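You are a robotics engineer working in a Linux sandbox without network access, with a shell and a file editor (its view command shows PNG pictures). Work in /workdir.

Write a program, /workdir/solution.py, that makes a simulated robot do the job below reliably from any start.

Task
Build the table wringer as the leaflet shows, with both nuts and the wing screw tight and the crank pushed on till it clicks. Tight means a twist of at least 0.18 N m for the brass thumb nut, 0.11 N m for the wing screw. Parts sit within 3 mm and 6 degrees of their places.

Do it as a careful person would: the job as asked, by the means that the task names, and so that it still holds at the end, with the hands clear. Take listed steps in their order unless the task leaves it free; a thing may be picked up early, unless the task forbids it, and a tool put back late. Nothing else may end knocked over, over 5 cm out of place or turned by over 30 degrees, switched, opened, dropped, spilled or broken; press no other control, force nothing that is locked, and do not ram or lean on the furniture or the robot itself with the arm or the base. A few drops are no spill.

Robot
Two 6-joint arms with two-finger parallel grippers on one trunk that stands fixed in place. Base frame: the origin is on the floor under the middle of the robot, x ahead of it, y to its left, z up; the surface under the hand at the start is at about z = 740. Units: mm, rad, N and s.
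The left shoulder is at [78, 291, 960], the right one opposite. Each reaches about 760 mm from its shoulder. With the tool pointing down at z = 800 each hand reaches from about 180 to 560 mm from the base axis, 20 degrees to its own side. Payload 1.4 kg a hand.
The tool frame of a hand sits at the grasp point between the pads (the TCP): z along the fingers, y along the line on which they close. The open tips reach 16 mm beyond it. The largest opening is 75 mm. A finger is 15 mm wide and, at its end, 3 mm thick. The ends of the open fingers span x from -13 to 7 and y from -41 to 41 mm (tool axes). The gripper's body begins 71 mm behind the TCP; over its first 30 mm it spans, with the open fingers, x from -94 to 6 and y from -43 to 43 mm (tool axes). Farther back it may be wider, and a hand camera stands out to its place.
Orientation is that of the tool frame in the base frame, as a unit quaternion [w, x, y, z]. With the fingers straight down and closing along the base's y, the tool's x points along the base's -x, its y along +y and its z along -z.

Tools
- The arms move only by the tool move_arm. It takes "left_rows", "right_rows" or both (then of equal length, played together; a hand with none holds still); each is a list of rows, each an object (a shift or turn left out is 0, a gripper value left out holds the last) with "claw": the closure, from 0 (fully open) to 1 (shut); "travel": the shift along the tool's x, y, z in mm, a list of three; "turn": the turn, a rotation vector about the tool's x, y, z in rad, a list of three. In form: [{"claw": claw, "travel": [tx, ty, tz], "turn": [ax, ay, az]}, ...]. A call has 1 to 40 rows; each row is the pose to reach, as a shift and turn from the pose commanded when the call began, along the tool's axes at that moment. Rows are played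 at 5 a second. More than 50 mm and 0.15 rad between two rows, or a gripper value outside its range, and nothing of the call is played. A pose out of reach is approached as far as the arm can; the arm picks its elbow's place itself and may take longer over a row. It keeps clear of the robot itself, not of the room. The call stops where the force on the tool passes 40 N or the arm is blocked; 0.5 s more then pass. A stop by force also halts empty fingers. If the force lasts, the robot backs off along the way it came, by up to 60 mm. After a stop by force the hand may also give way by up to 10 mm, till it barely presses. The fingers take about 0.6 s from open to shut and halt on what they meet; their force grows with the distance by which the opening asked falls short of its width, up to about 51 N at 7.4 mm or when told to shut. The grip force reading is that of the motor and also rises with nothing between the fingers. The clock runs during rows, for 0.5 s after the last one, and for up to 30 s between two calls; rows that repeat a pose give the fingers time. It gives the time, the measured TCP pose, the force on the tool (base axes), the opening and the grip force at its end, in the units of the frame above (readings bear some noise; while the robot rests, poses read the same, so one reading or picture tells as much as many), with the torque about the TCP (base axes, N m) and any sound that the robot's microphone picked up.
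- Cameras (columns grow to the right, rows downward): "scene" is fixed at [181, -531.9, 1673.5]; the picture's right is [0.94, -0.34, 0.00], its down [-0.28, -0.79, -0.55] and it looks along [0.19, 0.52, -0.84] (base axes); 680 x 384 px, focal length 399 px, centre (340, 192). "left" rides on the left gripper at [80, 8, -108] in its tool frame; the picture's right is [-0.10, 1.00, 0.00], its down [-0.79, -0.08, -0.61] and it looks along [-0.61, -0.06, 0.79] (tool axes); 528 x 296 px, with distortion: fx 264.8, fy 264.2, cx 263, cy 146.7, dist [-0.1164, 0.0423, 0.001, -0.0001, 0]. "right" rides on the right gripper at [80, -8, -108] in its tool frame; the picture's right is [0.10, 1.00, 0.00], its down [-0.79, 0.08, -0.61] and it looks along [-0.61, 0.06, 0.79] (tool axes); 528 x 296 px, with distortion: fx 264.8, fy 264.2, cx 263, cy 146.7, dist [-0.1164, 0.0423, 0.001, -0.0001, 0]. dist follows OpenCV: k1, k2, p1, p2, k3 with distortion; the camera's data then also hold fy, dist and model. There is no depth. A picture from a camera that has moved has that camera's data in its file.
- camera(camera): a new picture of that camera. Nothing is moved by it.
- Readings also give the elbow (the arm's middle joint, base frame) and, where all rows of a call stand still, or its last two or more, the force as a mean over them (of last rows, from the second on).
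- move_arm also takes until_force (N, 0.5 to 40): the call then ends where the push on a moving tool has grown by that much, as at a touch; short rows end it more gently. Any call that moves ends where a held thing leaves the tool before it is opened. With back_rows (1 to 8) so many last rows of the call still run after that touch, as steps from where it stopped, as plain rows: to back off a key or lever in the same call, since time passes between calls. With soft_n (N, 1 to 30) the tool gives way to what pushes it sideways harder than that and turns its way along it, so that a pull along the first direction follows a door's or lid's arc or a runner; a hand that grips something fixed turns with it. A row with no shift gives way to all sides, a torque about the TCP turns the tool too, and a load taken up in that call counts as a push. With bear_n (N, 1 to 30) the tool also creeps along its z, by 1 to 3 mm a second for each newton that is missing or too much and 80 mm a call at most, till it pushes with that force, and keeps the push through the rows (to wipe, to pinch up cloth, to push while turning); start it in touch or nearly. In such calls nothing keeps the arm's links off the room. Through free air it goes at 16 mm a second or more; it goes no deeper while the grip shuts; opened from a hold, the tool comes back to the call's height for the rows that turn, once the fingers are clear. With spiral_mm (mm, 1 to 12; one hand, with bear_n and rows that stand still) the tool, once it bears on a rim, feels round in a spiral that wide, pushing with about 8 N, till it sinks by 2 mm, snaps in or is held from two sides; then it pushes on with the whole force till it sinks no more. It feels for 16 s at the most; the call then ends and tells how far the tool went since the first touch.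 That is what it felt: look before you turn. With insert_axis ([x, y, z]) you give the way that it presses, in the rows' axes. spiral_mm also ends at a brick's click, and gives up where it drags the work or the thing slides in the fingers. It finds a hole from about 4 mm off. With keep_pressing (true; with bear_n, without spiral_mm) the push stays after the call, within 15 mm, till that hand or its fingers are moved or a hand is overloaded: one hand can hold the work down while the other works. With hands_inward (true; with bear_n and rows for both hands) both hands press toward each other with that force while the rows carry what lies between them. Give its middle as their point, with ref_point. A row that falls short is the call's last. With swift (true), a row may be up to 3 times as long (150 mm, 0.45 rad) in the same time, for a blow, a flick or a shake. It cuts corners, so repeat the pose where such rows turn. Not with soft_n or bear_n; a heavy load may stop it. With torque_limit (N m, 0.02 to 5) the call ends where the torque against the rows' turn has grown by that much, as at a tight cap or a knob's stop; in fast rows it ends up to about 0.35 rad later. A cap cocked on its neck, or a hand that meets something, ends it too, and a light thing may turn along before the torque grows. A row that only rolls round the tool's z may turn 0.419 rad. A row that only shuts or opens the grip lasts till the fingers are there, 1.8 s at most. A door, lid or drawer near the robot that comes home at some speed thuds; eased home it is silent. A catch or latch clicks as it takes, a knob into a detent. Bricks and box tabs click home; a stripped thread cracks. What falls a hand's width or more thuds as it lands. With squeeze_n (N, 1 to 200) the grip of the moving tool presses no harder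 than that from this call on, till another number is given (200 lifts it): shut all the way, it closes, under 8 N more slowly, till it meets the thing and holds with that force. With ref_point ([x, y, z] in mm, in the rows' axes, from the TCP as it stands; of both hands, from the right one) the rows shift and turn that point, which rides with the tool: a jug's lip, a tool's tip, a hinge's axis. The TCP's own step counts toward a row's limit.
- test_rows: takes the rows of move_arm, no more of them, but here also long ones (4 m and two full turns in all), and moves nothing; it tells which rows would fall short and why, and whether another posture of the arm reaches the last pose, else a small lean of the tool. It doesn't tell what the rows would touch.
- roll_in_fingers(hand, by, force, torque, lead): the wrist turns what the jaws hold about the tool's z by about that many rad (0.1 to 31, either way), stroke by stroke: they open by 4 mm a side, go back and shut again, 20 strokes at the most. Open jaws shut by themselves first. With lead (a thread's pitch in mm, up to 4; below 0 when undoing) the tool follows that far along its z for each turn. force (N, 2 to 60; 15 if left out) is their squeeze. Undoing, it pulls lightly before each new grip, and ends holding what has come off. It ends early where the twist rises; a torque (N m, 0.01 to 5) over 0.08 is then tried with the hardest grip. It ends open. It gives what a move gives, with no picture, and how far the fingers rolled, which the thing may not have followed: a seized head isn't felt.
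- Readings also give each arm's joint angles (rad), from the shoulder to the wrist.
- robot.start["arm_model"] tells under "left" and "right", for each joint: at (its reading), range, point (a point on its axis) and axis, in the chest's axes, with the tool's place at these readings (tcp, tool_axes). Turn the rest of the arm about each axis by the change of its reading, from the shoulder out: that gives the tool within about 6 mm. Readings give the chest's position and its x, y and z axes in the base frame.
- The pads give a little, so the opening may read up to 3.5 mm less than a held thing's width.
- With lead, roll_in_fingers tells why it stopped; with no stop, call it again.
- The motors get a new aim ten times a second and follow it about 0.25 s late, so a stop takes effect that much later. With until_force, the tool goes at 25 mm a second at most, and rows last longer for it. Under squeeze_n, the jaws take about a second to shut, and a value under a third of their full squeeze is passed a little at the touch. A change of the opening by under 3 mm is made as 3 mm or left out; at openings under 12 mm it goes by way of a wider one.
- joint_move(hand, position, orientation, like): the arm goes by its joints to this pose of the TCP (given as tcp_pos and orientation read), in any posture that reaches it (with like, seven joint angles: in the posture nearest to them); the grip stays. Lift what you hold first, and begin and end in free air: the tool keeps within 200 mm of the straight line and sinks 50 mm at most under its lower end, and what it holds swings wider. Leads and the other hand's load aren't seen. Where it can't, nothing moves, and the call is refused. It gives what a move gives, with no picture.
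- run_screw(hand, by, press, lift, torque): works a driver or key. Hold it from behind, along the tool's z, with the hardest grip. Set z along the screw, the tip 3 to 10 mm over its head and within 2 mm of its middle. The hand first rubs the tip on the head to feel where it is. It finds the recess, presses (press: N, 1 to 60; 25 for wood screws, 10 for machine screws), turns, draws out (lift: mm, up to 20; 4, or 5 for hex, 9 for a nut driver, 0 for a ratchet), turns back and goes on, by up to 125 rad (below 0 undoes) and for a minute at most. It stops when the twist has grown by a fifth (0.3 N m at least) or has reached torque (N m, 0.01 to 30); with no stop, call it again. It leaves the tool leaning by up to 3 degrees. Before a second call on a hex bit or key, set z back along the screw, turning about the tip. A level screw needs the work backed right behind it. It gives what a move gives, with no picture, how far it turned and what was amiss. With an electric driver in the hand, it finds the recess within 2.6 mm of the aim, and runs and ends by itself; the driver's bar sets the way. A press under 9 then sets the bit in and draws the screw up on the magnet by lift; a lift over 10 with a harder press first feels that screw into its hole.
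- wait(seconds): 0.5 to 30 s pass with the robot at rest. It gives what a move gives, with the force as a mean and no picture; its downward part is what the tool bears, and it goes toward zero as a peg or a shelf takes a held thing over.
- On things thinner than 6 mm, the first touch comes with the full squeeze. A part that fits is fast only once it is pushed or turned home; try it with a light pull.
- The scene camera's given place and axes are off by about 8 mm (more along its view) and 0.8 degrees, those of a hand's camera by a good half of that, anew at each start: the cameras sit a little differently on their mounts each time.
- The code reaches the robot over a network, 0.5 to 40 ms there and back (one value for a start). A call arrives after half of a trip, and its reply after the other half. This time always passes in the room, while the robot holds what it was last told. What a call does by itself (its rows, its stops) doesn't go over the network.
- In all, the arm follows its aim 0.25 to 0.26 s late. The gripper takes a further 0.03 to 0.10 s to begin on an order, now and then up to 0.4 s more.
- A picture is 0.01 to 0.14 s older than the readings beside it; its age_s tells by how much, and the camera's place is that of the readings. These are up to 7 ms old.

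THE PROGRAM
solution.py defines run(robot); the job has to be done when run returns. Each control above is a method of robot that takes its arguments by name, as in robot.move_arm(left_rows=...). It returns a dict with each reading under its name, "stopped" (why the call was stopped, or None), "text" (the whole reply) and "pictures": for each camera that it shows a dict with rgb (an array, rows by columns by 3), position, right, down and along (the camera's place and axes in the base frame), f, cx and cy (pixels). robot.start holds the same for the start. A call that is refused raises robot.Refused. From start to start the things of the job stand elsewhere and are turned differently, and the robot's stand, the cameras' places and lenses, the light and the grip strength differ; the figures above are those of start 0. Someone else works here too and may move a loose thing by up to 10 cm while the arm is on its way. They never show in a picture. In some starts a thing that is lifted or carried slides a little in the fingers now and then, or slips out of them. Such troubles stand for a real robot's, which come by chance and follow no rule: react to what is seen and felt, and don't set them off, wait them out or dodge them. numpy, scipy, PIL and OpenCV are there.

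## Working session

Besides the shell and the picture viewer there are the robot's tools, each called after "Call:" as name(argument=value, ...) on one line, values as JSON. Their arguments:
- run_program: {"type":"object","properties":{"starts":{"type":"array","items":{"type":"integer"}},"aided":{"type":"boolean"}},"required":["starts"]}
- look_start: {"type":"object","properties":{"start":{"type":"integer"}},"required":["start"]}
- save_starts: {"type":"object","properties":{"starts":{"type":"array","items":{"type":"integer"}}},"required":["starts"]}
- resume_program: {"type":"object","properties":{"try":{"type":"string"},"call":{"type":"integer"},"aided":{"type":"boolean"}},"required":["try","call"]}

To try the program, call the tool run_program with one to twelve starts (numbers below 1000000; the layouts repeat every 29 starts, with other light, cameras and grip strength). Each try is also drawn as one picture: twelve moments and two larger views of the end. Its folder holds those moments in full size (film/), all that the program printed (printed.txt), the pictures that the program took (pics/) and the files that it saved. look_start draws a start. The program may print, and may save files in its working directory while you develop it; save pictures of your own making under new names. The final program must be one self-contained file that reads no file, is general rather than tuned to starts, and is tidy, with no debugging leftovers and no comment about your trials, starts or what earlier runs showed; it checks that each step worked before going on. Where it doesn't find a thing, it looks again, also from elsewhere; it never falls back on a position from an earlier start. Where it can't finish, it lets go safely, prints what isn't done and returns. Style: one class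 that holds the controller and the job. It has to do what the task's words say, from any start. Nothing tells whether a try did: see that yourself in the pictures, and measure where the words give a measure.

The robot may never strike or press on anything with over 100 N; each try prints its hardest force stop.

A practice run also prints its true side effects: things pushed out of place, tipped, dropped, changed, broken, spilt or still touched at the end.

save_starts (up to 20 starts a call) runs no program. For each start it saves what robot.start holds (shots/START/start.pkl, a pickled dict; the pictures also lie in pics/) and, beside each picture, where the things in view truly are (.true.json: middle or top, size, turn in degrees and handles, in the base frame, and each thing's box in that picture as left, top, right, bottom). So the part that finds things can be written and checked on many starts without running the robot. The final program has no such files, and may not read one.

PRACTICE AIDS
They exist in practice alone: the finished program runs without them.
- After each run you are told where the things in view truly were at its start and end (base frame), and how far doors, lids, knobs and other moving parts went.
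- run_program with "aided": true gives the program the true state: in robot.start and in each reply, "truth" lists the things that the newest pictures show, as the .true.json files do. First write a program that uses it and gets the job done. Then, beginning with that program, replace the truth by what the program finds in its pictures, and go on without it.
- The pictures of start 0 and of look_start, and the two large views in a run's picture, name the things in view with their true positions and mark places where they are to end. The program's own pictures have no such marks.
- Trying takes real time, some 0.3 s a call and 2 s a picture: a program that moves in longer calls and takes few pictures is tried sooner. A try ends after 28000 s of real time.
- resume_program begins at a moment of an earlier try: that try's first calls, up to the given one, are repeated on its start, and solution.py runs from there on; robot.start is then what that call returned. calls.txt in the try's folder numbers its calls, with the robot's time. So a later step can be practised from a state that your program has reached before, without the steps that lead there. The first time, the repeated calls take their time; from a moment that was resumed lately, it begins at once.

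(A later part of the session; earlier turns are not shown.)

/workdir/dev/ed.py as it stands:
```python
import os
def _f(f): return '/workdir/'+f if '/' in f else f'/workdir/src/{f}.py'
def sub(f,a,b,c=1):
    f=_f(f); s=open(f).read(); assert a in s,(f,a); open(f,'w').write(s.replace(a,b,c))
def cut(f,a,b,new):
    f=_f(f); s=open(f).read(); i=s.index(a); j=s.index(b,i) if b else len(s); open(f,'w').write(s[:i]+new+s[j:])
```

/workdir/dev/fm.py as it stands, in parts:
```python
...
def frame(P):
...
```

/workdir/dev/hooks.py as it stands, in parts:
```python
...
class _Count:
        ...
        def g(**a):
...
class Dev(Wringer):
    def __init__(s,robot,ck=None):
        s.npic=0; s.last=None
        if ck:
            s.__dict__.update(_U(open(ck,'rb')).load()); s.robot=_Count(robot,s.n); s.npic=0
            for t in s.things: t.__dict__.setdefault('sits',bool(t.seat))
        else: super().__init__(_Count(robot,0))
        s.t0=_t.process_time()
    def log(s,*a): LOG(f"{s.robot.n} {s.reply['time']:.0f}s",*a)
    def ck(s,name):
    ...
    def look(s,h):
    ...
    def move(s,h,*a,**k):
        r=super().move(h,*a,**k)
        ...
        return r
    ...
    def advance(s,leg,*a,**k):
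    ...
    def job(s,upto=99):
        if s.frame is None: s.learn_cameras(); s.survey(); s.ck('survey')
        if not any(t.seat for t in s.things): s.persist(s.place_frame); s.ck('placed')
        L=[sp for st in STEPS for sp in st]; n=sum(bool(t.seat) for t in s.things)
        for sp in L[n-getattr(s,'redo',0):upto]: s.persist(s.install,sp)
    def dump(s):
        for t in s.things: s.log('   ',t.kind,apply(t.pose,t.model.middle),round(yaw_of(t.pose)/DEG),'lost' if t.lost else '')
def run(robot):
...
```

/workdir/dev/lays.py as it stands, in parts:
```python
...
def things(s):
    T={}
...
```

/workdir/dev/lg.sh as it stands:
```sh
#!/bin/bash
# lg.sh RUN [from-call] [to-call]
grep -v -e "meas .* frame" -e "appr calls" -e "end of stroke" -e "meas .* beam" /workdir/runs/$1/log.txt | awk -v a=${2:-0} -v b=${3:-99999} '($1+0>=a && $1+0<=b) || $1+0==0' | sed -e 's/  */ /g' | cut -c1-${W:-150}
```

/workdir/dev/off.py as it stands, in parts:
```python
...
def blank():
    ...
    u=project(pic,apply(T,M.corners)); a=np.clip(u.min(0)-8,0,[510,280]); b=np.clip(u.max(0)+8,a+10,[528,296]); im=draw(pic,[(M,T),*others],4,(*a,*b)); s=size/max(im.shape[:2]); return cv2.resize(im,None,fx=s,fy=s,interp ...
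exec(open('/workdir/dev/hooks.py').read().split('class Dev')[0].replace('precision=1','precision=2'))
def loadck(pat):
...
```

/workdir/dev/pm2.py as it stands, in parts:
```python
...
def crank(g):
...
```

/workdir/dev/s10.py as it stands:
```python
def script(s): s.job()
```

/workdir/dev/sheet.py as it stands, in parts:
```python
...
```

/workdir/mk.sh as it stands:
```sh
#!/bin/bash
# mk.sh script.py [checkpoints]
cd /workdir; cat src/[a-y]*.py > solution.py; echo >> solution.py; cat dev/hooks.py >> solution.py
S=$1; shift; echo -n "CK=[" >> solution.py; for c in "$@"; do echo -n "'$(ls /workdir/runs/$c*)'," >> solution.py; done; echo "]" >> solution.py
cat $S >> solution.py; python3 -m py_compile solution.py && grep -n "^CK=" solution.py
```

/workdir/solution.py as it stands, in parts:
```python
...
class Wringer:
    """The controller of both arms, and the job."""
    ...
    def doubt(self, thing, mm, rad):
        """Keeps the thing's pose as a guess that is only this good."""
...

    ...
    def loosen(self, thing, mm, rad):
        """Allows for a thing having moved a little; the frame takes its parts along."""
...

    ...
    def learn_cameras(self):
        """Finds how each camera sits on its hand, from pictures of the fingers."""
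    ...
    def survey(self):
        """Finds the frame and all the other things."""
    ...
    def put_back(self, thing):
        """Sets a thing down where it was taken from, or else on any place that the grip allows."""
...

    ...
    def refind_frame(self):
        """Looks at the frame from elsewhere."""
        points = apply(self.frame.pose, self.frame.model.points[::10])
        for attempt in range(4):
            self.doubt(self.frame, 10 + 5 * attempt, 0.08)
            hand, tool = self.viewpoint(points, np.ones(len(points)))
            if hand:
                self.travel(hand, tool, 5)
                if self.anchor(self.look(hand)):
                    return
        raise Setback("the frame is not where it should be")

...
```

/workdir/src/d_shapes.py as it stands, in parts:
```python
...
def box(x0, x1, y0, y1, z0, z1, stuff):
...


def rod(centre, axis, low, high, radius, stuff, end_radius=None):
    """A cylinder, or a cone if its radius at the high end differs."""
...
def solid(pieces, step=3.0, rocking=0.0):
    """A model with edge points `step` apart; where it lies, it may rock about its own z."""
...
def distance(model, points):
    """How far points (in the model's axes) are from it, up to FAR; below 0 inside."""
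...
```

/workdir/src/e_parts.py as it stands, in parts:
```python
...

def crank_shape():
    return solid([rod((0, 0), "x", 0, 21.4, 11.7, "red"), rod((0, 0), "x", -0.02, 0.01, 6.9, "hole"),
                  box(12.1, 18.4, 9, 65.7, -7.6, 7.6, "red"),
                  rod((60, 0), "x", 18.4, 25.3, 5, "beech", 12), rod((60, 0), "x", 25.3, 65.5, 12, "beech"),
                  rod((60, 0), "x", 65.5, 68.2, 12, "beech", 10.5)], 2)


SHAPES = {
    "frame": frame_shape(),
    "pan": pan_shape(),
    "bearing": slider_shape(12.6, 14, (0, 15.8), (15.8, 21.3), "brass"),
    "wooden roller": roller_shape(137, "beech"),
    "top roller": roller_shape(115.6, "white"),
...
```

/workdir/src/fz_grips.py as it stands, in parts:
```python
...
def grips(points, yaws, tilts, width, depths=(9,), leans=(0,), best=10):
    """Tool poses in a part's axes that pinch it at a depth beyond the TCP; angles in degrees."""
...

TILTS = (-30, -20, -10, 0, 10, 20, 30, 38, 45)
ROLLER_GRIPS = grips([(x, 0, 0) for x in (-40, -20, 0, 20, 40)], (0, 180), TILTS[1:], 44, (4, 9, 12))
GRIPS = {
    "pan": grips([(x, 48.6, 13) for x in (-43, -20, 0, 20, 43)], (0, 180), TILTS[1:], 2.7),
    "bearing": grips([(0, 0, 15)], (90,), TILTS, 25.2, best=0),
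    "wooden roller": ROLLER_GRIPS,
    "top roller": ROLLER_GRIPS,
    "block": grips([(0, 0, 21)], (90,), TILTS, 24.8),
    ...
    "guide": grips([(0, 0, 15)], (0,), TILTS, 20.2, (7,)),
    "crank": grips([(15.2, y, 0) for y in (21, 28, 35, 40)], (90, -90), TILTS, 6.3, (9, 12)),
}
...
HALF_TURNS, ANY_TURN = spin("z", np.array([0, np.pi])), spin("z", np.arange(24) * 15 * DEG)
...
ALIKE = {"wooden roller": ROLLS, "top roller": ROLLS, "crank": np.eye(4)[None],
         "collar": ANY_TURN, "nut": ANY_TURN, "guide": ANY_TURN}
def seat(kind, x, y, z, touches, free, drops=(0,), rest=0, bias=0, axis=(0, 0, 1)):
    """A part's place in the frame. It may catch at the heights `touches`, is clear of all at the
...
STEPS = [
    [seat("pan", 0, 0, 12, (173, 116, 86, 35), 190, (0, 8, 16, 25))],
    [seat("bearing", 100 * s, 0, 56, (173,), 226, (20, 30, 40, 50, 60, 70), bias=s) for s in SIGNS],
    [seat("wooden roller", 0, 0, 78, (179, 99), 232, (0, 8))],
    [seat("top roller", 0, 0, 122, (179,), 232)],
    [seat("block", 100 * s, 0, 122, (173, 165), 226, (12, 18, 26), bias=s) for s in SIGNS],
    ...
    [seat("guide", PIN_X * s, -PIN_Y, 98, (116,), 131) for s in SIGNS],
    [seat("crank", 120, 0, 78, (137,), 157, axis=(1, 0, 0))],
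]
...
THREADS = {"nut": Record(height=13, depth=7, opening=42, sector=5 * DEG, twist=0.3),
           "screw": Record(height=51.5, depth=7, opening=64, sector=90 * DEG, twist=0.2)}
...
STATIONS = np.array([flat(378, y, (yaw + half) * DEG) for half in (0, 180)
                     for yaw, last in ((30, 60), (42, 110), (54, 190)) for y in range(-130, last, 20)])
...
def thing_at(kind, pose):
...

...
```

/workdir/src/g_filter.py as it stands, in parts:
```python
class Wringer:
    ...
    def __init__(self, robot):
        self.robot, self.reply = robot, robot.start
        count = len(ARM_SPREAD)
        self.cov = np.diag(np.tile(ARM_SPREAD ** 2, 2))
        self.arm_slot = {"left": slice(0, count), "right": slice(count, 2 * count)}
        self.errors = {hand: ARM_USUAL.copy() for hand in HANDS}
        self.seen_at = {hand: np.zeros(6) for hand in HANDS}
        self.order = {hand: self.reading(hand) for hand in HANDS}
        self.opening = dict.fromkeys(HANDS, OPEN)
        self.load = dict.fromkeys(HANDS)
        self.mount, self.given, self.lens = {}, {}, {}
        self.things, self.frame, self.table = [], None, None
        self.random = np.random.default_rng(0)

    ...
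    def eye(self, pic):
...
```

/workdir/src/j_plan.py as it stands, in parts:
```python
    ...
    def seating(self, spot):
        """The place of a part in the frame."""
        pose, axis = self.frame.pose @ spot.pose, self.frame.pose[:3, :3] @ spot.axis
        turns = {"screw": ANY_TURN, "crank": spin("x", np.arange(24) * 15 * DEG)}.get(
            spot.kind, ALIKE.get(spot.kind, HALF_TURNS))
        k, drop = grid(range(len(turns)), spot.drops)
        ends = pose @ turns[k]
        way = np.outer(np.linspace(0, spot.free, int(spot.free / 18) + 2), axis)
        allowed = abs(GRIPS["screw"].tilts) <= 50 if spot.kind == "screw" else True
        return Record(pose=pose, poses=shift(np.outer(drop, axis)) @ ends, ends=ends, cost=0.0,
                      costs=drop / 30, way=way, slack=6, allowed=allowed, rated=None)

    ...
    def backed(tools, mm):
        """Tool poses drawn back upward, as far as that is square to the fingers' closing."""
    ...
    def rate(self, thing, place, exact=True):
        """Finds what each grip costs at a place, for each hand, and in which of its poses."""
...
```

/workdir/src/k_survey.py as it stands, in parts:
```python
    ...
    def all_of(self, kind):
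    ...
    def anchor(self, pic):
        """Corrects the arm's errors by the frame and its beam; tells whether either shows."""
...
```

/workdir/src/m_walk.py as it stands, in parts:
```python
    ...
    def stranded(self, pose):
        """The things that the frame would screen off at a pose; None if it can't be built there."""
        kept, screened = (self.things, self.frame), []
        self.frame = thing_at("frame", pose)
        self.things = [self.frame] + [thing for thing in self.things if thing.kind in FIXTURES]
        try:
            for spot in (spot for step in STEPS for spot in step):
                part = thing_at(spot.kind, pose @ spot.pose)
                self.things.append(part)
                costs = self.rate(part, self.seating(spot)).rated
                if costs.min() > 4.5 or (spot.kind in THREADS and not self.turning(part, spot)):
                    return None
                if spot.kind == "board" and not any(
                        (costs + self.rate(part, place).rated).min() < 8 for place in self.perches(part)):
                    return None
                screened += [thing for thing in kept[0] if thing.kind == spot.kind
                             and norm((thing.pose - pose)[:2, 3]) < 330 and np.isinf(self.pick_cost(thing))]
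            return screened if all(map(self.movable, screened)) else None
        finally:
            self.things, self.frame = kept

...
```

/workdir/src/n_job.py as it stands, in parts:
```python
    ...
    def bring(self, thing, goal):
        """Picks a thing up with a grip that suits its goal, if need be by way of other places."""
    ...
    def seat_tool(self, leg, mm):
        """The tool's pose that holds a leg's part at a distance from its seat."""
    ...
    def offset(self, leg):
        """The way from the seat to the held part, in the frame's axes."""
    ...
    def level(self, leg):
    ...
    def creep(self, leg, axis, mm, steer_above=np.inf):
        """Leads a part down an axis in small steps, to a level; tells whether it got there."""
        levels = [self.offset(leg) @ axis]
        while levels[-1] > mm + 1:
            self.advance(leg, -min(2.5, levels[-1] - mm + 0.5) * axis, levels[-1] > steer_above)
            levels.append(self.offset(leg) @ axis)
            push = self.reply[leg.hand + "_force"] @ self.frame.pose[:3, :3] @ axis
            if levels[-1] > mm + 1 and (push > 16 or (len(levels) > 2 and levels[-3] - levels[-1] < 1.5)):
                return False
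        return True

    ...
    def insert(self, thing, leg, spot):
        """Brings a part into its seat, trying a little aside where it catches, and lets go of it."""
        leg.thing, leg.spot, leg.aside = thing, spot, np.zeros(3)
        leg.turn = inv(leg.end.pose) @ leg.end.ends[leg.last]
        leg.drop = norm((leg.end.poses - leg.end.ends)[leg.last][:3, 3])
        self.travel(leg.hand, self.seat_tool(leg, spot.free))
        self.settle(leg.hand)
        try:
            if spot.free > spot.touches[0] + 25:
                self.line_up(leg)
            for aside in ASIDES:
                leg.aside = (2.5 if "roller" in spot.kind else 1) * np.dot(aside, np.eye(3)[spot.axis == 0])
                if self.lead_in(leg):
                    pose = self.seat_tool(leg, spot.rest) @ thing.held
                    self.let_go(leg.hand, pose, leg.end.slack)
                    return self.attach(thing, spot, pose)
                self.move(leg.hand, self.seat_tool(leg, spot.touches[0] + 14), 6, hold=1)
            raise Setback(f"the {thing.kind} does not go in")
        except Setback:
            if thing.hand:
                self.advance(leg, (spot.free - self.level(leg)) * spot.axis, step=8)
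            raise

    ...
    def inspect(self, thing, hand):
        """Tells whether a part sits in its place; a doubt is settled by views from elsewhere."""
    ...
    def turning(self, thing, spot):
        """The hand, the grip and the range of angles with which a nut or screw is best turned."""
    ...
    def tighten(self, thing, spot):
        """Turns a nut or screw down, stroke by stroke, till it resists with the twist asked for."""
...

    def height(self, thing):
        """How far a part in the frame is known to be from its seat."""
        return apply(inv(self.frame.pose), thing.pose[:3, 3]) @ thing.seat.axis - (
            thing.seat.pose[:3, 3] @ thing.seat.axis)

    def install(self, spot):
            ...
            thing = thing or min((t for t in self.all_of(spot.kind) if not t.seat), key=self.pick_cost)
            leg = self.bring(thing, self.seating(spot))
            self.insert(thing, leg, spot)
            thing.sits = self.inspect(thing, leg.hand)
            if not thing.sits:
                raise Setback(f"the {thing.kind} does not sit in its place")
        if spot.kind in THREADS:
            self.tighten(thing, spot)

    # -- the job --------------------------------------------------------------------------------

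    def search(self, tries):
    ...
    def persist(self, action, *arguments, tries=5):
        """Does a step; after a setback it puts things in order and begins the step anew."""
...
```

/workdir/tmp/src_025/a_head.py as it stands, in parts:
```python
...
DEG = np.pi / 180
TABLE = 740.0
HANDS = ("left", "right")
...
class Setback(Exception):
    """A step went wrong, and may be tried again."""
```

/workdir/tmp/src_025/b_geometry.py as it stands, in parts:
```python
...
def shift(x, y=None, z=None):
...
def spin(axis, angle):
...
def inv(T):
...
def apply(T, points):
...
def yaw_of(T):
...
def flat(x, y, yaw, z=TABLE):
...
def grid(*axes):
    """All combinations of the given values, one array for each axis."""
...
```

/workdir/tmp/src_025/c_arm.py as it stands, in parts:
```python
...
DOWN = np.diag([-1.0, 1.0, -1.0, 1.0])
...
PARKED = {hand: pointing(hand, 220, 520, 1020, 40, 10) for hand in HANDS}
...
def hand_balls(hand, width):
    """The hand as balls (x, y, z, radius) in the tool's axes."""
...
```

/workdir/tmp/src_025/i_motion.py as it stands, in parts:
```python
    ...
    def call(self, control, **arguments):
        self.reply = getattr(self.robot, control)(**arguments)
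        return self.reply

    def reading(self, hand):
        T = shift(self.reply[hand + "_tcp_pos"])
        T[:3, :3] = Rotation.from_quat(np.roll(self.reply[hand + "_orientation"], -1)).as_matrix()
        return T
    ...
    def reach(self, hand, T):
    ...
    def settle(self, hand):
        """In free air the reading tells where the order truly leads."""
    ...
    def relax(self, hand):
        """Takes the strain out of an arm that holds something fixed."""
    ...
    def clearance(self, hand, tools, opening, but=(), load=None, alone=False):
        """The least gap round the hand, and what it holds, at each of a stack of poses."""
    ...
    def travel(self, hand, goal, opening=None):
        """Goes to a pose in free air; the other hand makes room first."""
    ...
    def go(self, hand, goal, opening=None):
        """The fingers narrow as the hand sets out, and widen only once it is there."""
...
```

```bash
cd /workdir; export OMP_NUM_THREADS=1; PYTHONPATH=dev python3 - <<'E'
from ed import *
cut('e_parts','def crank_shape():','SHAPES = {','''def crank_shape():
    return solid([rod((0, 0), "x", 0, 21.4, 11.7, "red"), rod((0, 0), "x", -0.02, 0.01, 6.9, "hole"),
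                  box(12.1, 18.7, 9, 65.4, -7.4, 7.4, "red"),
                  rod((60, 0), "x", 18.7, 25.7, 5, "beech", 12), rod((60, 0), "x", 25.7, 66, 12, "beech"),
                  rod((60, 0), "x", 66, 69, 12, "beech", 10.5)], 2)


''')
sub('fz_grips','''TILTS = (-30''','''def clear_of_crank(choice, opening, back=0):
    """Those of some tool poses at which the fingers, drawn back along x, are clear of the crank."""
    balls = hand_balls("left", opening)
    centres = apply(shift(back, 0, 0) @ choice.poses, balls[:, :3])
    gaps = distance(SHAPES["crank"], centres.reshape(-1, 3)).reshape(len(centres), -1) - balls[:, 3]
    return Record(**{key: value[gaps.min(1) > 2] if np.ndim(value) else value
                     for key, value in vars(choice).items()})


def pushes():
    """Tool poses in the crank's axes that put the edge of the shut fingertips on the end of its hub."""
    side, slope, roll = grid(np.arange(-120, 121, 20), np.arange(15, 76, 10), np.arange(0, 360, 30))
    turns = spin("x", side * DEG) @ spin("z", -slope * DEG) @ spin("y", -90 * DEG) @ spin("z", roll * DEG)
    tips = (1, 0, 16) - np.clip(4 * turns[:, 0, :3], -1, 1) * (5.5, 2.8, 0)
    return clear_of_crank(Record(poses=shift(21.4, 0, 0) @ turns @ shift(-tips), costs=slope / 60), 0, 4)


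PUSHES = pushes()
TILTS = (-30''')
sub('fz_grips','''    "crank": grips([(15.2, y, 0) for y in (21, 28, 35, 40)], (90, -90), TILTS, 6.3, (9, 12)),''',
'''    "crank": clear_of_crank(grips([(15.4, y, 0) for y in range(21, 42, 4)], (90, -90),
                                  (-45, -38) + TILTS + (50,), 7.5, (9, 12)), 16),''')
sub('fz_grips','[seat("crank", 120, 0, 78, (137,), 157, axis=(1, 0, 0))]','[seat("crank", 118.5, 0, 78, (138,), 160, axis=(1, 0, 0))]')
cut('j_plan','''        turns = {"screw": ANY_TURN''','''        k, drop = grid''','''        swings = np.arange(0, 91, 10) * DEG
        turns = {"screw": ANY_TURN, "crank": spin("x", swings)}.get(
            spot.kind, ALIKE.get(spot.kind, HALF_TURNS))
''')
sub('j_plan','costs=drop / 30, way=way, slack=6, allowed=allowed, rated=None)','''costs=1.8 * swings[k] if spot.kind == "crank" else drop / 30, way=way, slack=6,
                      allowed=allowed, rated=None)''')
sub('n_job','''    def height(self, thing):''','''    def pushing(self, crank, spot):
        """The best way to push on the crank's hub, as a leg; None if there is none."""
        tools, axis = self.frame.pose @ spot.pose @ PUSHES.poses, self.frame.pose[:3, 0]
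        ways, best = shift(np.outer((-2, 30, -45), axis))[:, None] @ tools, (np.inf, None)
        for hand in HANDS:
            margin = self.reach(hand, ways).min(0)
            for k in np.argsort(np.where(margin > 0.04, PUSHES.costs + 2 * np.maximum(
                    1 - margin / 0.25, 0) ** 2, np.inf))[:min((margin > 0.04).sum(), 60)]:
                gap = self.clearance(hand, ways[:2, k], 0, [crank] + self.all_of("wooden roller"), alone=True)
                cost = PUSHES.costs[k] + 2 * max(1 - margin[k] / 0.25, 0) ** 2 + 3 * max(
                    1 - gap.min() / 15, 0) ** 2
                if gap.min() > 4 and cost < best[0]:
                    best = cost, Record(hand=hand, spot=spot, aside=np.zeros(3), turn=np.eye(4), cost=cost,
                                        thing=Record(held=inv(PUSHES.poses[k]), model=crank.model))
        return best[1]

    def click_home(self, crank, spot):
        """Pushes the crank, which hangs loosely on its shaft, along the shaft till it clicks."""
        leg = self.pushing(crank, spot)
        if leg is None:
            raise Setback("no hand can push the crank home")
        self.travel(leg.hand, self.seat_tool(leg, 30), 0)
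        self.settle(leg.hand)
        self.anchor(self.look(leg.hand))
        for _ in range(28):
            if (not self.advance(leg, -4 * spot.axis, True, 3) or self.clicked or self.level(leg) < -14
                    or self.reply[leg.hand + "_force"] @ self.frame.pose[:3, 0] > 33):
                break
        self.move(leg.hand, self.seat_tool(leg, 30), 8)
        crank.sits = self.inspect(crank, leg.hand)
        if not (crank.sits and self.clicked):
            raise Setback("the crank does not click home")

    def height(self, thing):''')
sub('n_job','''            thing.sits = self.inspect(thing, leg.hand)
''','''            thing.sits = spot.kind == "crank" or self.inspect(thing, leg.hand)
''')
sub('n_job','''            leg = self.bring(thing, self.seating(spot))
''','''            leg, self.clicked = self.bring(thing, self.seating(spot)), False
''')
sub('n_job','''            self.tighten(thing, spot)
''','''            self.tighten(thing, spot)
        elif spot.kind == "crank" and not self.clicked:
            self.click_home(thing, spot)
''')
sub('n_job','''        levels = [self.offset(leg) @ axis]
''','''        levels, step = [self.offset(leg) @ axis], 2.5 if axis[2] else 4.5
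''')
sub('n_job','''            self.advance(leg, -min(2.5, levels[-1] - mm + 0.5) * axis, levels[-1] > steer_above)''','''            self.advance(leg, -min(step, levels[-1] - mm + step - 2) * axis, levels[-1] > steer_above)''')
sub('n_job','''                    pose = self.seat_tool(leg, spot.rest) @ thing.held
''','''                    if spot.kind == "crank":
                        self.relax(leg.hand)
                    pose = self.frame.pose @ shift(spot.rest * spot.axis + leg.aside) @ spot.pose @ (
                        np.eye(4) if spot.kind == "crank" else leg.turn)
''')
sub('i_motion','''        self.reply = getattr(self.robot, control)(**arguments)
''','''        try:
            self.reply = getattr(self.robot, control)(**arguments)
        except self.robot.Refused as refusal:
            raise Setback(f"a move was refused: {refusal}") from None
        self.clicked |= any(sound in str(self.reply.get("heard")) for sound in ("click", "snap"))
''')
sub('g_filter','''        self.things, self.frame, self.table = [], None, None
''','''        self.things, self.frame, self.table, self.clicked = [], None, None, False
''')
sub('m_walk','''                if costs.min() > 4.5 or (spot.kind in THREADS and not self.turning(part, spot)):
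                    return None
''','''                if (costs.min() > 4.5 or (spot.kind in THREADS and not self.turning(part, spot))
                        or (spot.kind == "crank" and not self.pushing(part, spot))):
                    return None
''')
sub('dev/hooks.py',"s.robot=_Count(robot,s.n); s.npic=0","s.robot=_Count(robot,s.n); s.npic=0; s.__dict__.setdefault('clicked',False)")
E
cat > tmp/t1.py <<'E'
import sys; sys.path.insert(0,'/workdir/dev')
from off import *
print(len(PUSHES.poses),len(GRIPS['crank'].poses))
s=blank(); G=GRIPS['crank']
for P in STATIONS[::2]:
    s.frame=thing_at('frame',P); s.things=[s.frame]+[thing_at(sp.kind,P@sp.pose) for st in STEPS for sp in st]
    c=s.things[-1]; sp=STEPS[-1][0]; t=time.time(); r=s.rate(c,s.seating(sp)); h,k=np.unravel_index(r.rated.argmin(),r.rated.shape); t1=time.time(); p=s.pushing(c,sp)
    print(P[1,3],round(yaw_of(P)/DEG),HANDS[h],f'cost {r.rated.min():.1f} turn {10*r.best[h,k]} tilt {G.tilts[k]} minturn',10*r.best[np.isfinite(r.rated)].min() if np.isfinite(r.rated).any() else None,'push',p and (p.hand,round(p.cost,1)),f'{t1-t:.1f} {time.time()-t1:.1f}')
E
python3 tmp/t1.py; grep -h "heard" runs/032_start58/log.txt | head -2
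```

```text
950 75
-130.0 30 left cost 2.0 turn 50 tilt 30 minturn 50 push ('left', np.float64(0.9)) 0.5 0.1
-90.0 30 left cost 2.0 turn 50 tilt 30 minturn 50 push ('left', np.float64(0.9)) 0.2 0.1
-50.0 30 left cost 2.0 turn 50 tilt 30 minturn 50 push ('left', np.float64(0.9)) 0.2 0.1
-10.0 30 left cost 2.0 turn 50 tilt 30 minturn 50 push ('left', np.float64(0.9)) 0.2 0.1
30.0 30 left cost 2.0 turn 50 tilt 30 minturn 50 push ('left', np.float64(1.0)) 0.2 0.1
-130.0 42 left cost 2.0 turn 50 tilt 30 minturn 50 push ('left', np.float64(0.8)) 0.2 0.2
-90.0 42 left cost 2.0 turn 50 tilt 30 minturn 50 push ('left', np.float64(0.8)) 0.2 0.2
-50.0 42 left cost 2.0 turn 50 tilt 30 minturn 50 push ('left', np.float64(0.8)) 0.2 0.2
-10.0 42 left cost 2.0 turn 50 tilt 30 minturn 50 push ('left', np.float64(0.8)) 0.2 0.1
30.0 42 left cost 2.0 turn 50 tilt 30 minturn 50 push ('left', np.float64(0.8)) 0.2 0.1
70.0 42 left cost 2.0 turn 50 tilt 30 minturn 50 push ('left', np.float64(0.9)) 0.2 0.1
-130.0 54 right cost 1.4 turn 40 tilt 30 minturn 30 push ('left', np.float64(0.6)) 0.7 0.1
-90.0 54 left cost 2.0 turn 50 tilt 30 minturn 50 push ('left', np.float64(0.6)) 0.2 0.1
-50.0 54 left cost 2.0 turn 50 tilt 30 minturn 50 push ('left', np.float64(0.6)) 0.2 0.1
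-10.0 54 left cost 2.0 turn 50 tilt 30 minturn 50 push ('left', np.float64(0.6)) 0.2 0.1
30.0 54 left cost 2.0 turn 50 tilt 30 minturn 50 push ('left', np.float64(0.8)) 0.2 0.1
70.0 54 left cost 2.0 turn 50 tilt 30 minturn 50 push ('left', np.float64(0.8)) 0.2 0.1
110.0 54 left cost 2.0 turn 50 tilt 30 minturn 50 push ('left', np.float64(0.8)) 0.2 0.1
150.0 54 left cost 2.0 turn 50 tilt 30 minturn 50 push ('left', np.float64(0.9)) 0.2 0.1
-130.0 -150 right cost 1.4 turn 40 tilt 30 minturn 30 push ('right', np.float64(0.9)) 0.5 0.3
-90.0 -150 right cost 1.4 turn 40 tilt 30 minturn 30 push ('right', np.float64(0.9)) 0.5 0.3
-50.0 -150 right cost 1.4 turn 40 tilt 30 minturn 30 push ('right', np.float64(1.1)) 0.6 0.3
-10.0 -150 right cost 1.4 turn 40 tilt 30 minturn 30 push None 0.7 0.3
30.0 -150 right cost 1.4 turn 40 tilt 30 minturn 30 push None 0.8 0.3
-130.0 -138 right cost 1.4 turn 40 tilt 30 minturn 30 push ('right', np.float64(0.8)) 0.4 0.3
-90.0 -138 right cost 1.4 turn 40 tilt 30 minturn 30 push ('right', np.float64(0.8)) 0.5 0.3
-50.0 -138 right cost 1.4 turn 40 tilt 30 minturn 30 push ('right', np.float64(0.8)) 0.6 0.3
-10.0 -138 right cost 1.4 turn 40 tilt 30 minturn 30 push ('right', np.float64(0.9)) 0.6 0.3
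30.0 -138 right cost 1.4 turn 40 tilt 30 minturn 30 push ('right', np.float64(0.9)) 0.7 0.3
70.0 -138 right cost 1.4 turn 40 tilt 30 minturn 30 push ('right', np.float64(0.9)) 0.7 0.3
-130.0 -126 right cost 1.4 turn 40 tilt 30 minturn 30 push ('right', np.float64(0.4)) 0.4 0.2
-90.0 -126 right cost 1.4 turn 40 tilt 30 minturn 30 push ('right', np.float64(0.4)) 0.4 0.2
-50.0 -126 right cost 1.4 turn 40 tilt 30 minturn 30 push ('right', np.float64(0.5)) 0.4 0.3
-10.0 -126 right cost 1.4 turn 40 tilt 30 minturn 30 push ('right', np.float64(0.6)) 0.5 0.3
30.0 -126 right cost 1.4 turn 40 tilt 30 minturn 30 push ('right', np.float64(0.6)) 0.6 0.3
70.0 -126 right cost 1.4 turn 40 tilt 30 minturn 30 push ('right', np.float64(0.6)) 0.6 0.3
110.0 -126 right cost 1.4 turn 40 tilt 30 minturn 30 push ('right', np.float64(0.6)) 0.7 0.3
150.0 -126 right cost 1.4 turn 40 tilt 30 minturn 30 push ('right', np.float64(0.6)) 0.7 0.3
1086 1907s   > move_arm | heard: snap stops so far: 8, the hardest at 48 N
```

```bash
cd /workdir; export OMP_NUM_THREADS=1; cat > tmp/t1.py <<'E'
import sys; sys.path.insert(0,'/workdir/dev')
from off import *
s=blank(); G=GRIPS['crank']
info=[(round(apply(p,[0,0,9])[1]),int(t),round(yaw_of(p@DOWN)/DEG)) for p,t in zip(G.poses,G.tilts)]
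print(sorted(set((c,b) for a,b,c in info)))
for P,h in ((flat(378,30,42*DEG),'left'),(flat(378,-50,-138*DEG),'right')):
    s.frame=thing_at('frame',P); s.things=[s.frame]+[thing_at(sp.kind,P@sp.pose) for st in STEPS for sp in st]
    c=s.things[-1]; sp=STEPS[-1][0]
    for turn in (0,10,20,30,40,50):
        T=P@sp.pose@spin('x',turn*DEG)@G.poses; m=np.min([s.reach(h,T),s.reach(h,shift(41*P[:3,0])@T),s.reach(h,s.backed(T,35))],0); g=s.clearance(h,T,13.5,[c],alone=True)
        k=np.argsort(-np.minimum(m*50,g))[:3]; print(h,turn,[(info[i],round(m[i],2),round(g[i])) for i in k])
E
python3 tmp/t1.py | sed 's/np.float64//g'
```

```text
[(-90, -10), (-90, 0), (-90, 10), (-90, 20), (-90, 30), (-90, 38), (-90, 45), (90, -10), (90, 0), (90, 10), (90, 20), (90, 30), (90, 38), (90, 45), (90, 50)]
left 0 [((31, 50, 90), (-0.58), -5), ((35, 50, 90), (-0.58), -7), ((33, 50, 90), (-0.58), -6)]
left 10 [((32, -10, -90), (0.39), -13), ((36, -10, -90), (0.37), -17), ((37, -10, -90), (0.38), -18)]
left 20 [((36, -10, -90), (0.52), -4), ((32, -10, -90), (0.53), -5), ((37, -10, -90), (0.53), -6)]
left 30 [((37, 0, -90), (0.5), -1), ((33, 0, -90), (0.51), -2), ((37, 0, -90), (0.51), -2)]
left 40 [((38, 10, -90), (0.48), 3), ((34, 10, -90), (0.49), 1), ((37, 10, -90), (0.49), 1)]
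left 50 [((22, 30, -90), (0.41), 5), ((25, 30, -90), (0.41), 5), ((26, 30, -90), (0.4), 5)]
right 0 [((24, 30, 90), (0.26), 5), ((25, 30, 90), (0.27), 5), ((29, 38, 90), (0.41), 5)]
right 10 [((25, 20, 90), (0.26), 5), ((24, 20, 90), (0.24), 5), ((25, 30, 90), (0.41), 5)]
right 20 [((21, 10, 90), (0.23), 5), ((20, 10, 90), (0.22), 5), ((24, 30, 90), (0.5), 5)]
right 30 [((31, 38, 90), (0.64), 6), ((24, 30, 90), (0.59), 6), ((35, 38, 90), (0.65), 5)]
right 40 [((36, 30, 90), (0.65), 8), ((32, 30, 90), (0.64), 8), ((33, 30, 90), (0.64), 8)]
right 50 [((32, 10, 90), (0.56), 9), ((28, 10, 90), (0.56), 9), ((20, 10, 90), (0.55), 8)]
```

```bash
cd /workdir; export OMP_NUM_THREADS=1; cat > tmp/t1.py <<'E'
import sys; sys.path.insert(0,'/workdir/dev')
from off import *
s=blank()
for P,h in ((flat(378,30,42*DEG),'left'),):
    s.frame=thing_at('frame',P); s.things=[s.frame]+[thing_at(sp.kind,P@sp.pose) for st in STEPS for sp in st]
    c=s.things[-1]; sp=STEPS[-1][0]
    for turn,y,tilt in ((20,37,-10),(30,37,0),(30,29,0),(40,37,10),(50,25,30),(30,25,10)):
        T=P@sp.pose@spin('x',turn*DEG)@grips([(15.4,y,0)],(-90,),(tilt,),7,(12,)).poses
        C,R=s.balls(h,T,14); z=C[0,:,2]-R-TABLE; k=z.argmin(); g=s.gaps(C,[c])[0]-R; j=g.argmin()
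        print(turn,y,tilt,'z-axis',(inv(P)@T)[0,:3,2],'low',z[k].round(),apply(inv(T[0]),C[0,k]),'near',g[j].round(),apply(inv(T[0]),C[0,j]),apply(inv(P),C[0,j]),s.clearance(h,T,14,[c],alone=True))
E
python3 tmp/t1.py
```

```text
20 37 -10 z-axis [-0.   -0.87 -0.5 ] low 11.0 [  87.    8. -117.] near -4.0 [-82.6 -23.4 -56. ] [110.5   30.24 148.77] [-4.12]
30 37 0 z-axis [-0.   -0.87 -0.5 ] low 14.0 [  87.    8. -117.] near -1.0 [-76.8  -20.15 -48.  ] [113.75  32.06 142.47] [-0.67]
30 29 0 z-axis [-0.   -0.87 -0.5 ] low 21.0 [  87.    8. -117.] near -3.0 [-82.6 -23.4 -56. ] [110.5   32.09 158.42] [-2.64]
40 37 10 z-axis [ 0.   -0.87 -0.5 ] low 18.0 [  87.    8. -117.] near 3.0 [-76.8  -20.15 -48.  ] [113.75  37.34 146.17] [3.45]
50 25 30 z-axis [ 0.   -0.94 -0.34] low 3.0 [  87.    8. -117.] near 5.0 [ -2. -40. -66.] [93.9  91.76 90.49] [4.9]
30 25 10 z-axis [ 0.   -0.94 -0.34] low -2.0 [  87.    8. -117.] near 5.0 [-15.83 -40.   -66.  ] [93.9  80.38 97.91] [-2.28]
```

```bash
cd /workdir; cat > dev/s12.py <<'E'
def tr(s,tag):
    s.robot.camera(camera='scene'); T={t['name']:t for t in s.robot.truth}
    if 'crank' in T:
        F=T['wringer frame']; a=F['yaw']*DEG; d=np.array(T['crank']['centre'])-F['centre']; s.log('TRUTH',tag,'crank along %.1f across %.1f z %.0f'%(d[0]*np.cos(a)+d[1]*np.sin(a)-5,-d[0]*np.sin(a)+d[1]*np.cos(a),d[2]+109),T['crank'])
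    else: s.log('TRUTH none',tag)
def script(s):
    ch=Dev.click_home; adv=Dev.advance
    def c(s,*a):
        s.go('left',PARKED['left']); s.go('right',PARKED['right']); tr(s,'loose'); s.ck('loose')
        def ad(s,leg,*a,**k): r=adv(s,leg,*a,**k); s.log('   push',s.offset(leg),np.array(s.reply[leg.hand+'_force'])@s.frame.pose[:3,:3]); return r
        Dev.advance=ad
        try: ch(s,*a)
        finally: Dev.advance=adv
    Dev.click_home=c
    s.job(); s.go('left',PARKED['left']); s.go('right',PARKED['right']); tr(s,'end')
E
./mk.sh dev/s12.py 028_start58/ck1024 025_start60/ck0763 025_start63/ck0809
```

```text
2621:CK=['/workdir/runs/028_start58/ck1024_guide.pkl','/workdir/runs/025_start60/ck0763_nut.pkl','/workdir/runs/025_start63/ck0809_nut.pkl',]
```

Call:
resume_program(try="028_start58", call=1024, aided=true)

```text
start 58: the program ran to its end; ended at 1928 s after 67 calls; force stops 0; side effects: none; picture: runs/034_start58/film.png
truly, at the start (base frame, mm): wringer frame middle [526.0, 91.0, 849.0], turned 67.0 degrees; drip pan middle [339.0, 459.0, 750.0], turned -113.0 degrees; bronze bearing middle [317.0, 242.0, 751.0], turned -118.0 degrees; pressure block middle [446.0, -363.0, 753.0], turned 83.0 degrees; bronze bearing middle [497.0, 273.0, 751.0], turned -80.0 degrees; pressure block middle [262.0, -145.0, 753.0], turned -23.0 degrees; wooden roller middle [493.0, 433.0, 770.0], turned -11.0 degrees; top roller middle [575.0, 427.0, 770.0], turned 169.0 degrees; leaf spring middle [354.0, 53.0, 750.0], turned -90.0 degrees; top beam middle [294.0, 88.0, 750.0], turned -93.0 degrees; steel collar middle [292.0, -355.0, 746.0], turned 101.0 degrees; feed board middle [471.0, -166.0, 746.0], turned -87.0 degrees;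 cloth guide middle [267.0, -210.0, 751.0], turned 142.0 degrees; steel collar middle [532.0, -188.0, 746.0], turned -20.0 degrees; feed board middle [597.0, -189.0, 746.0], turned -85.0 degrees; cloth guide middle [489.0, -281.0, 751.0], turned 111.0 degrees
truly, at the end (base frame, mm): wringer frame middle [332.0, 109.0, 849.0], turned 50.0 degrees; drip pan middle [337.0, 115.0, 764.0], turned -130.0 degrees; bronze bearing middle [399.0, 189.0, 809.0], turned 50.0 degrees; pressure block middle [399.0, 189.0, 876.0], turned -130.0 degrees; wooden roller middle [341.0, 119.0, 820.0], turned 140.0 degrees; top roller middle [336.0, 113.0, 864.0], turned 140.0 degrees; leaf spring middle [334.0, 113.0, 895.0], turned 50.0 degrees; top beam middle [335.0, 112.0, 926.0], turned -130.0 degrees; feed board middle [291.0, 150.0, 834.0], turned -130.0 degrees; cloth guide middle [340.0, 30.0, 851.0], turned 75.0 degrees; feed board middle [379.0, 75.0, 834.0], turned -130.0 degrees; cloth guide middle [418.0, 122.0, 851.0], turned -36.0 degrees; brass thumb nut middle [412.0, 179.0, 952.0], turned -79.0 degrees; brass thumb nut middle [258.0, 47.0, 952.0], turned -100.0 degrees; wing screw middle [335.0, 112.0, 937.0], turned -149.0 degrees; crank middle [432.0, 231.0, 790.0], turned 140.0 degrees
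```

```bash
cd /workdir; W=250 dev/lg.sh 034_start58
```

```text
1024 1817s INSTALL crank [118.5 0. 78. ]
1024 1817s PLAN crank right cost 2.6 tilt 10 lean 0 at [15.4 21. 0. ] [ 296.8 -238.8 751.9] -> [ 335.5 -210.2 751.9] cpu 0.6
1024 1817s PLAN crank left cost 5.5 tilt 30 lean 0 at [15.4 25. 0. ] [ 335.5 -210.2 751.9] -> [403.8 219.2 818. ] cpu 0.6
1027 1822s meas 1027 crank share 0.84 n 110 sur 0 [ 0.7 -0.1 0.2] [ 0. -0. 0.1]
1030 1826s shut 7.1 [-4.9, -0.8, 4.1]
1032 1828s load 1032 crank share 1.00 n 69 w 7.1 [-0. 0.2 -0.5] [-0.3 0.1 -0.1]
1034 1833s load 1034 crank share 1.00 n 69 w 7.1 [-0. 0.3 -0.5] [-0.2 0.1 -0.1]
1039 1839s meas 1039 crank share 0.97 n 96 sur 2 [-3.1 -0.5 0.5] [ 0. -0. -0.4]
1039 1839s PLAN crank left cost 5.0 tilt 30 lean 0 at [15.4 25. 0. ] [ 332.7 -210.4 751.9] -> [403.8 219.2 818. ] cpu 0.3
1042 1852s meas 1042 crank share 0.93 n 154 sur 3 [ 1. -0.1 -1.9] [ 0.1 0.1 -0.1]
1047 1858s shut 7.3 [-4.6, 7.7, -0.4]
1049 1860s load 1049 crank share 0.88 n 99 w 7.3 [-2.3 -0.3 0.6] [-0.2 -0.2 -0.3]
1052 1868s load 1052 crank share 0.84 n 99 w 7.3 [-2.4 -0.3 0.7] [-0.2 -0.4 -0.2]
1056 1873s creep to 14.5 False 24.3,2.2,-3.0 20.1,1.0,-0.6 17.0,1.8,-0.7 16.5,1.2,-0.7 16.0,0.9,-1.1 F [2.1, 4.4, 0.2]
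1057 1877s creep to 14.5 True 12.7,-0.3,1.7 F [-0.6, 0.1, -4.6]
1057 1877s WIGGLE True [12.7 -0.3 1.7]
1060 1880s creep to -1.0 False 0.9,-0.3,1.9 1.0,-0.5,1.6 0.1,-0.8,1.2 F [3.7, 3.7, 5.0]
1066 1891s TRUTH loose crank along 153.9 across 6.7 z 46 {'name': 'crank', 'centre': [429.0, 235.0, 786.0], 'size': [84.0, 24.0, 70.0], 'yaw': -179.0, 'tilt': 99, 'foot_top_z': [737.0, 835.0]}
1066 1891s CK loose cpu 3
1069 1898s push [27. 0.5 -1.9] [ 5.7 -0.8 -2.1]
1070 1899s push [23.2 0.5 -1.5] [ 6.5 -1.4 -3.9]
1071 1900s push [19.3 -0.4 0.3] [ 6.8 -1.3 -3.9]
1072 1901s push [15.1 0.4 0.3] [ 7.2 -2.2 -4.2]
1073 1902s push [10.8 0.4 0.1] [ 7. -1.7 -4.1]
1074 1903s push [ 7. 0.4 -0.1] [ 6.6 -1.6 -4.1]
1075 1904s push [ 4.8 -1.5 -0.7] [ 7.5 -1.2 -4.1]
1076 1906s push [ 1.1 -2. 0.1] [ 6.3 -1.2 -4. ]
1077 1907s push [-0.7 -1.4 -0.4] [ 8.5 -1.4 -3.3]
1078 1908s push [-1.4 -1.5 -0.8] [ 9.9 -1.2 -3.6]
1079 1909s push [-2.1 -2.1 -1.4] [12.2 -0.2 -2.8]
1080 1910s push [-2.6 -2.2 -1.6] [13.4 -0.8 -4.2]
1081 1911s push [-3.4 -2.3 -1.9] [15.6 -0.6 -3.8]
1082 1912s > move_arm | heard: snap stops so far: 8, the hardest at 48 N
1082 1912s push [-5.2 -1.7 -1.9] [16.4 -0.8 -5.2]
1084 1915s GAUGE 1084 crank None 0.57/80 0.39/80 0.27/99 [0.5 0.1 0.5]
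1088 1923s GAUGE 1088 crank [0.1 2. 1.3] 0.83/150 [ 2. -0.2 0.3]
1088 1923s CK crank cpu 5
1091 1928s TRUTH end crank along 152.7 across 1.8 z 50 {'name': 'crank', 'centre': [432.0, 231.0, 790.0], 'size': [84.0, 24.0, 70.0], 'yaw': 140.0, 'tilt': 90, 'foot_top_z': [747.0, 833.0]}
```

```bash
cd /workdir; export OMP_NUM_THREADS=1; cat >> src/n_job.py <<'E'

    def withdraw(self):
        """Sets down what the hands hold, and takes them out of the way."""
        for hand in sorted(HANDS, key=lambda hand: not self.load[hand]):
            try:
                if self.load[hand]:
                    self.put_back(self.load[hand])
                self.go(hand, PARKED[hand])
            except Setback as setback:
                print(f"The {hand} hand stays where it is: {setback}.")

    def work(self):
        """Does the job, or tells what is left of it."""
        spots = [spot for step in STEPS for spot in step]
        try:
            self.learn_cameras()
            self.survey()
            self.persist(self.place_frame)
            while spots:
                self.persist(self.install, spots[0])
                spots.pop(0)
            print("The wringer is built.")
        except Setback as setback:
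            print(f"Not done, as {setback}: " + ", ".join(spot.kind for spot in spots) + ".")
        self.withdraw()
E
cat > src/z_run.py <<'E'


def run(robot):
    Wringer(robot).work()
E
PYTHONPATH=dev python3 - <<'E'
from ed import *
sub('m_walk','self.doubt(self.frame, 10 + 5 * attempt, 0.08)','self.loosen(self.frame, 8 + 4 * attempt, 0.06)')
sub('dev/hooks.py',"""        for sp in L[n-getattr(s,'redo',0):upto]: s.persist(s.install,sp)
""","""        for sp in L[n-getattr(s,'redo',0):upto]: s.persist(s.install,sp)
        s.log('DONE'); s.withdraw()
""")
E
cat > mkfinal.sh <<'E'
#!/bin/bash
cd /workdir; cat src/[a-z]*.py > solution.py; python3 -m py_compile solution.py && wc -l solution.py
E
chmod +x mkfinal.sh; ./mk.sh dev/s10.py
```

```text
2647:CK=[]
```

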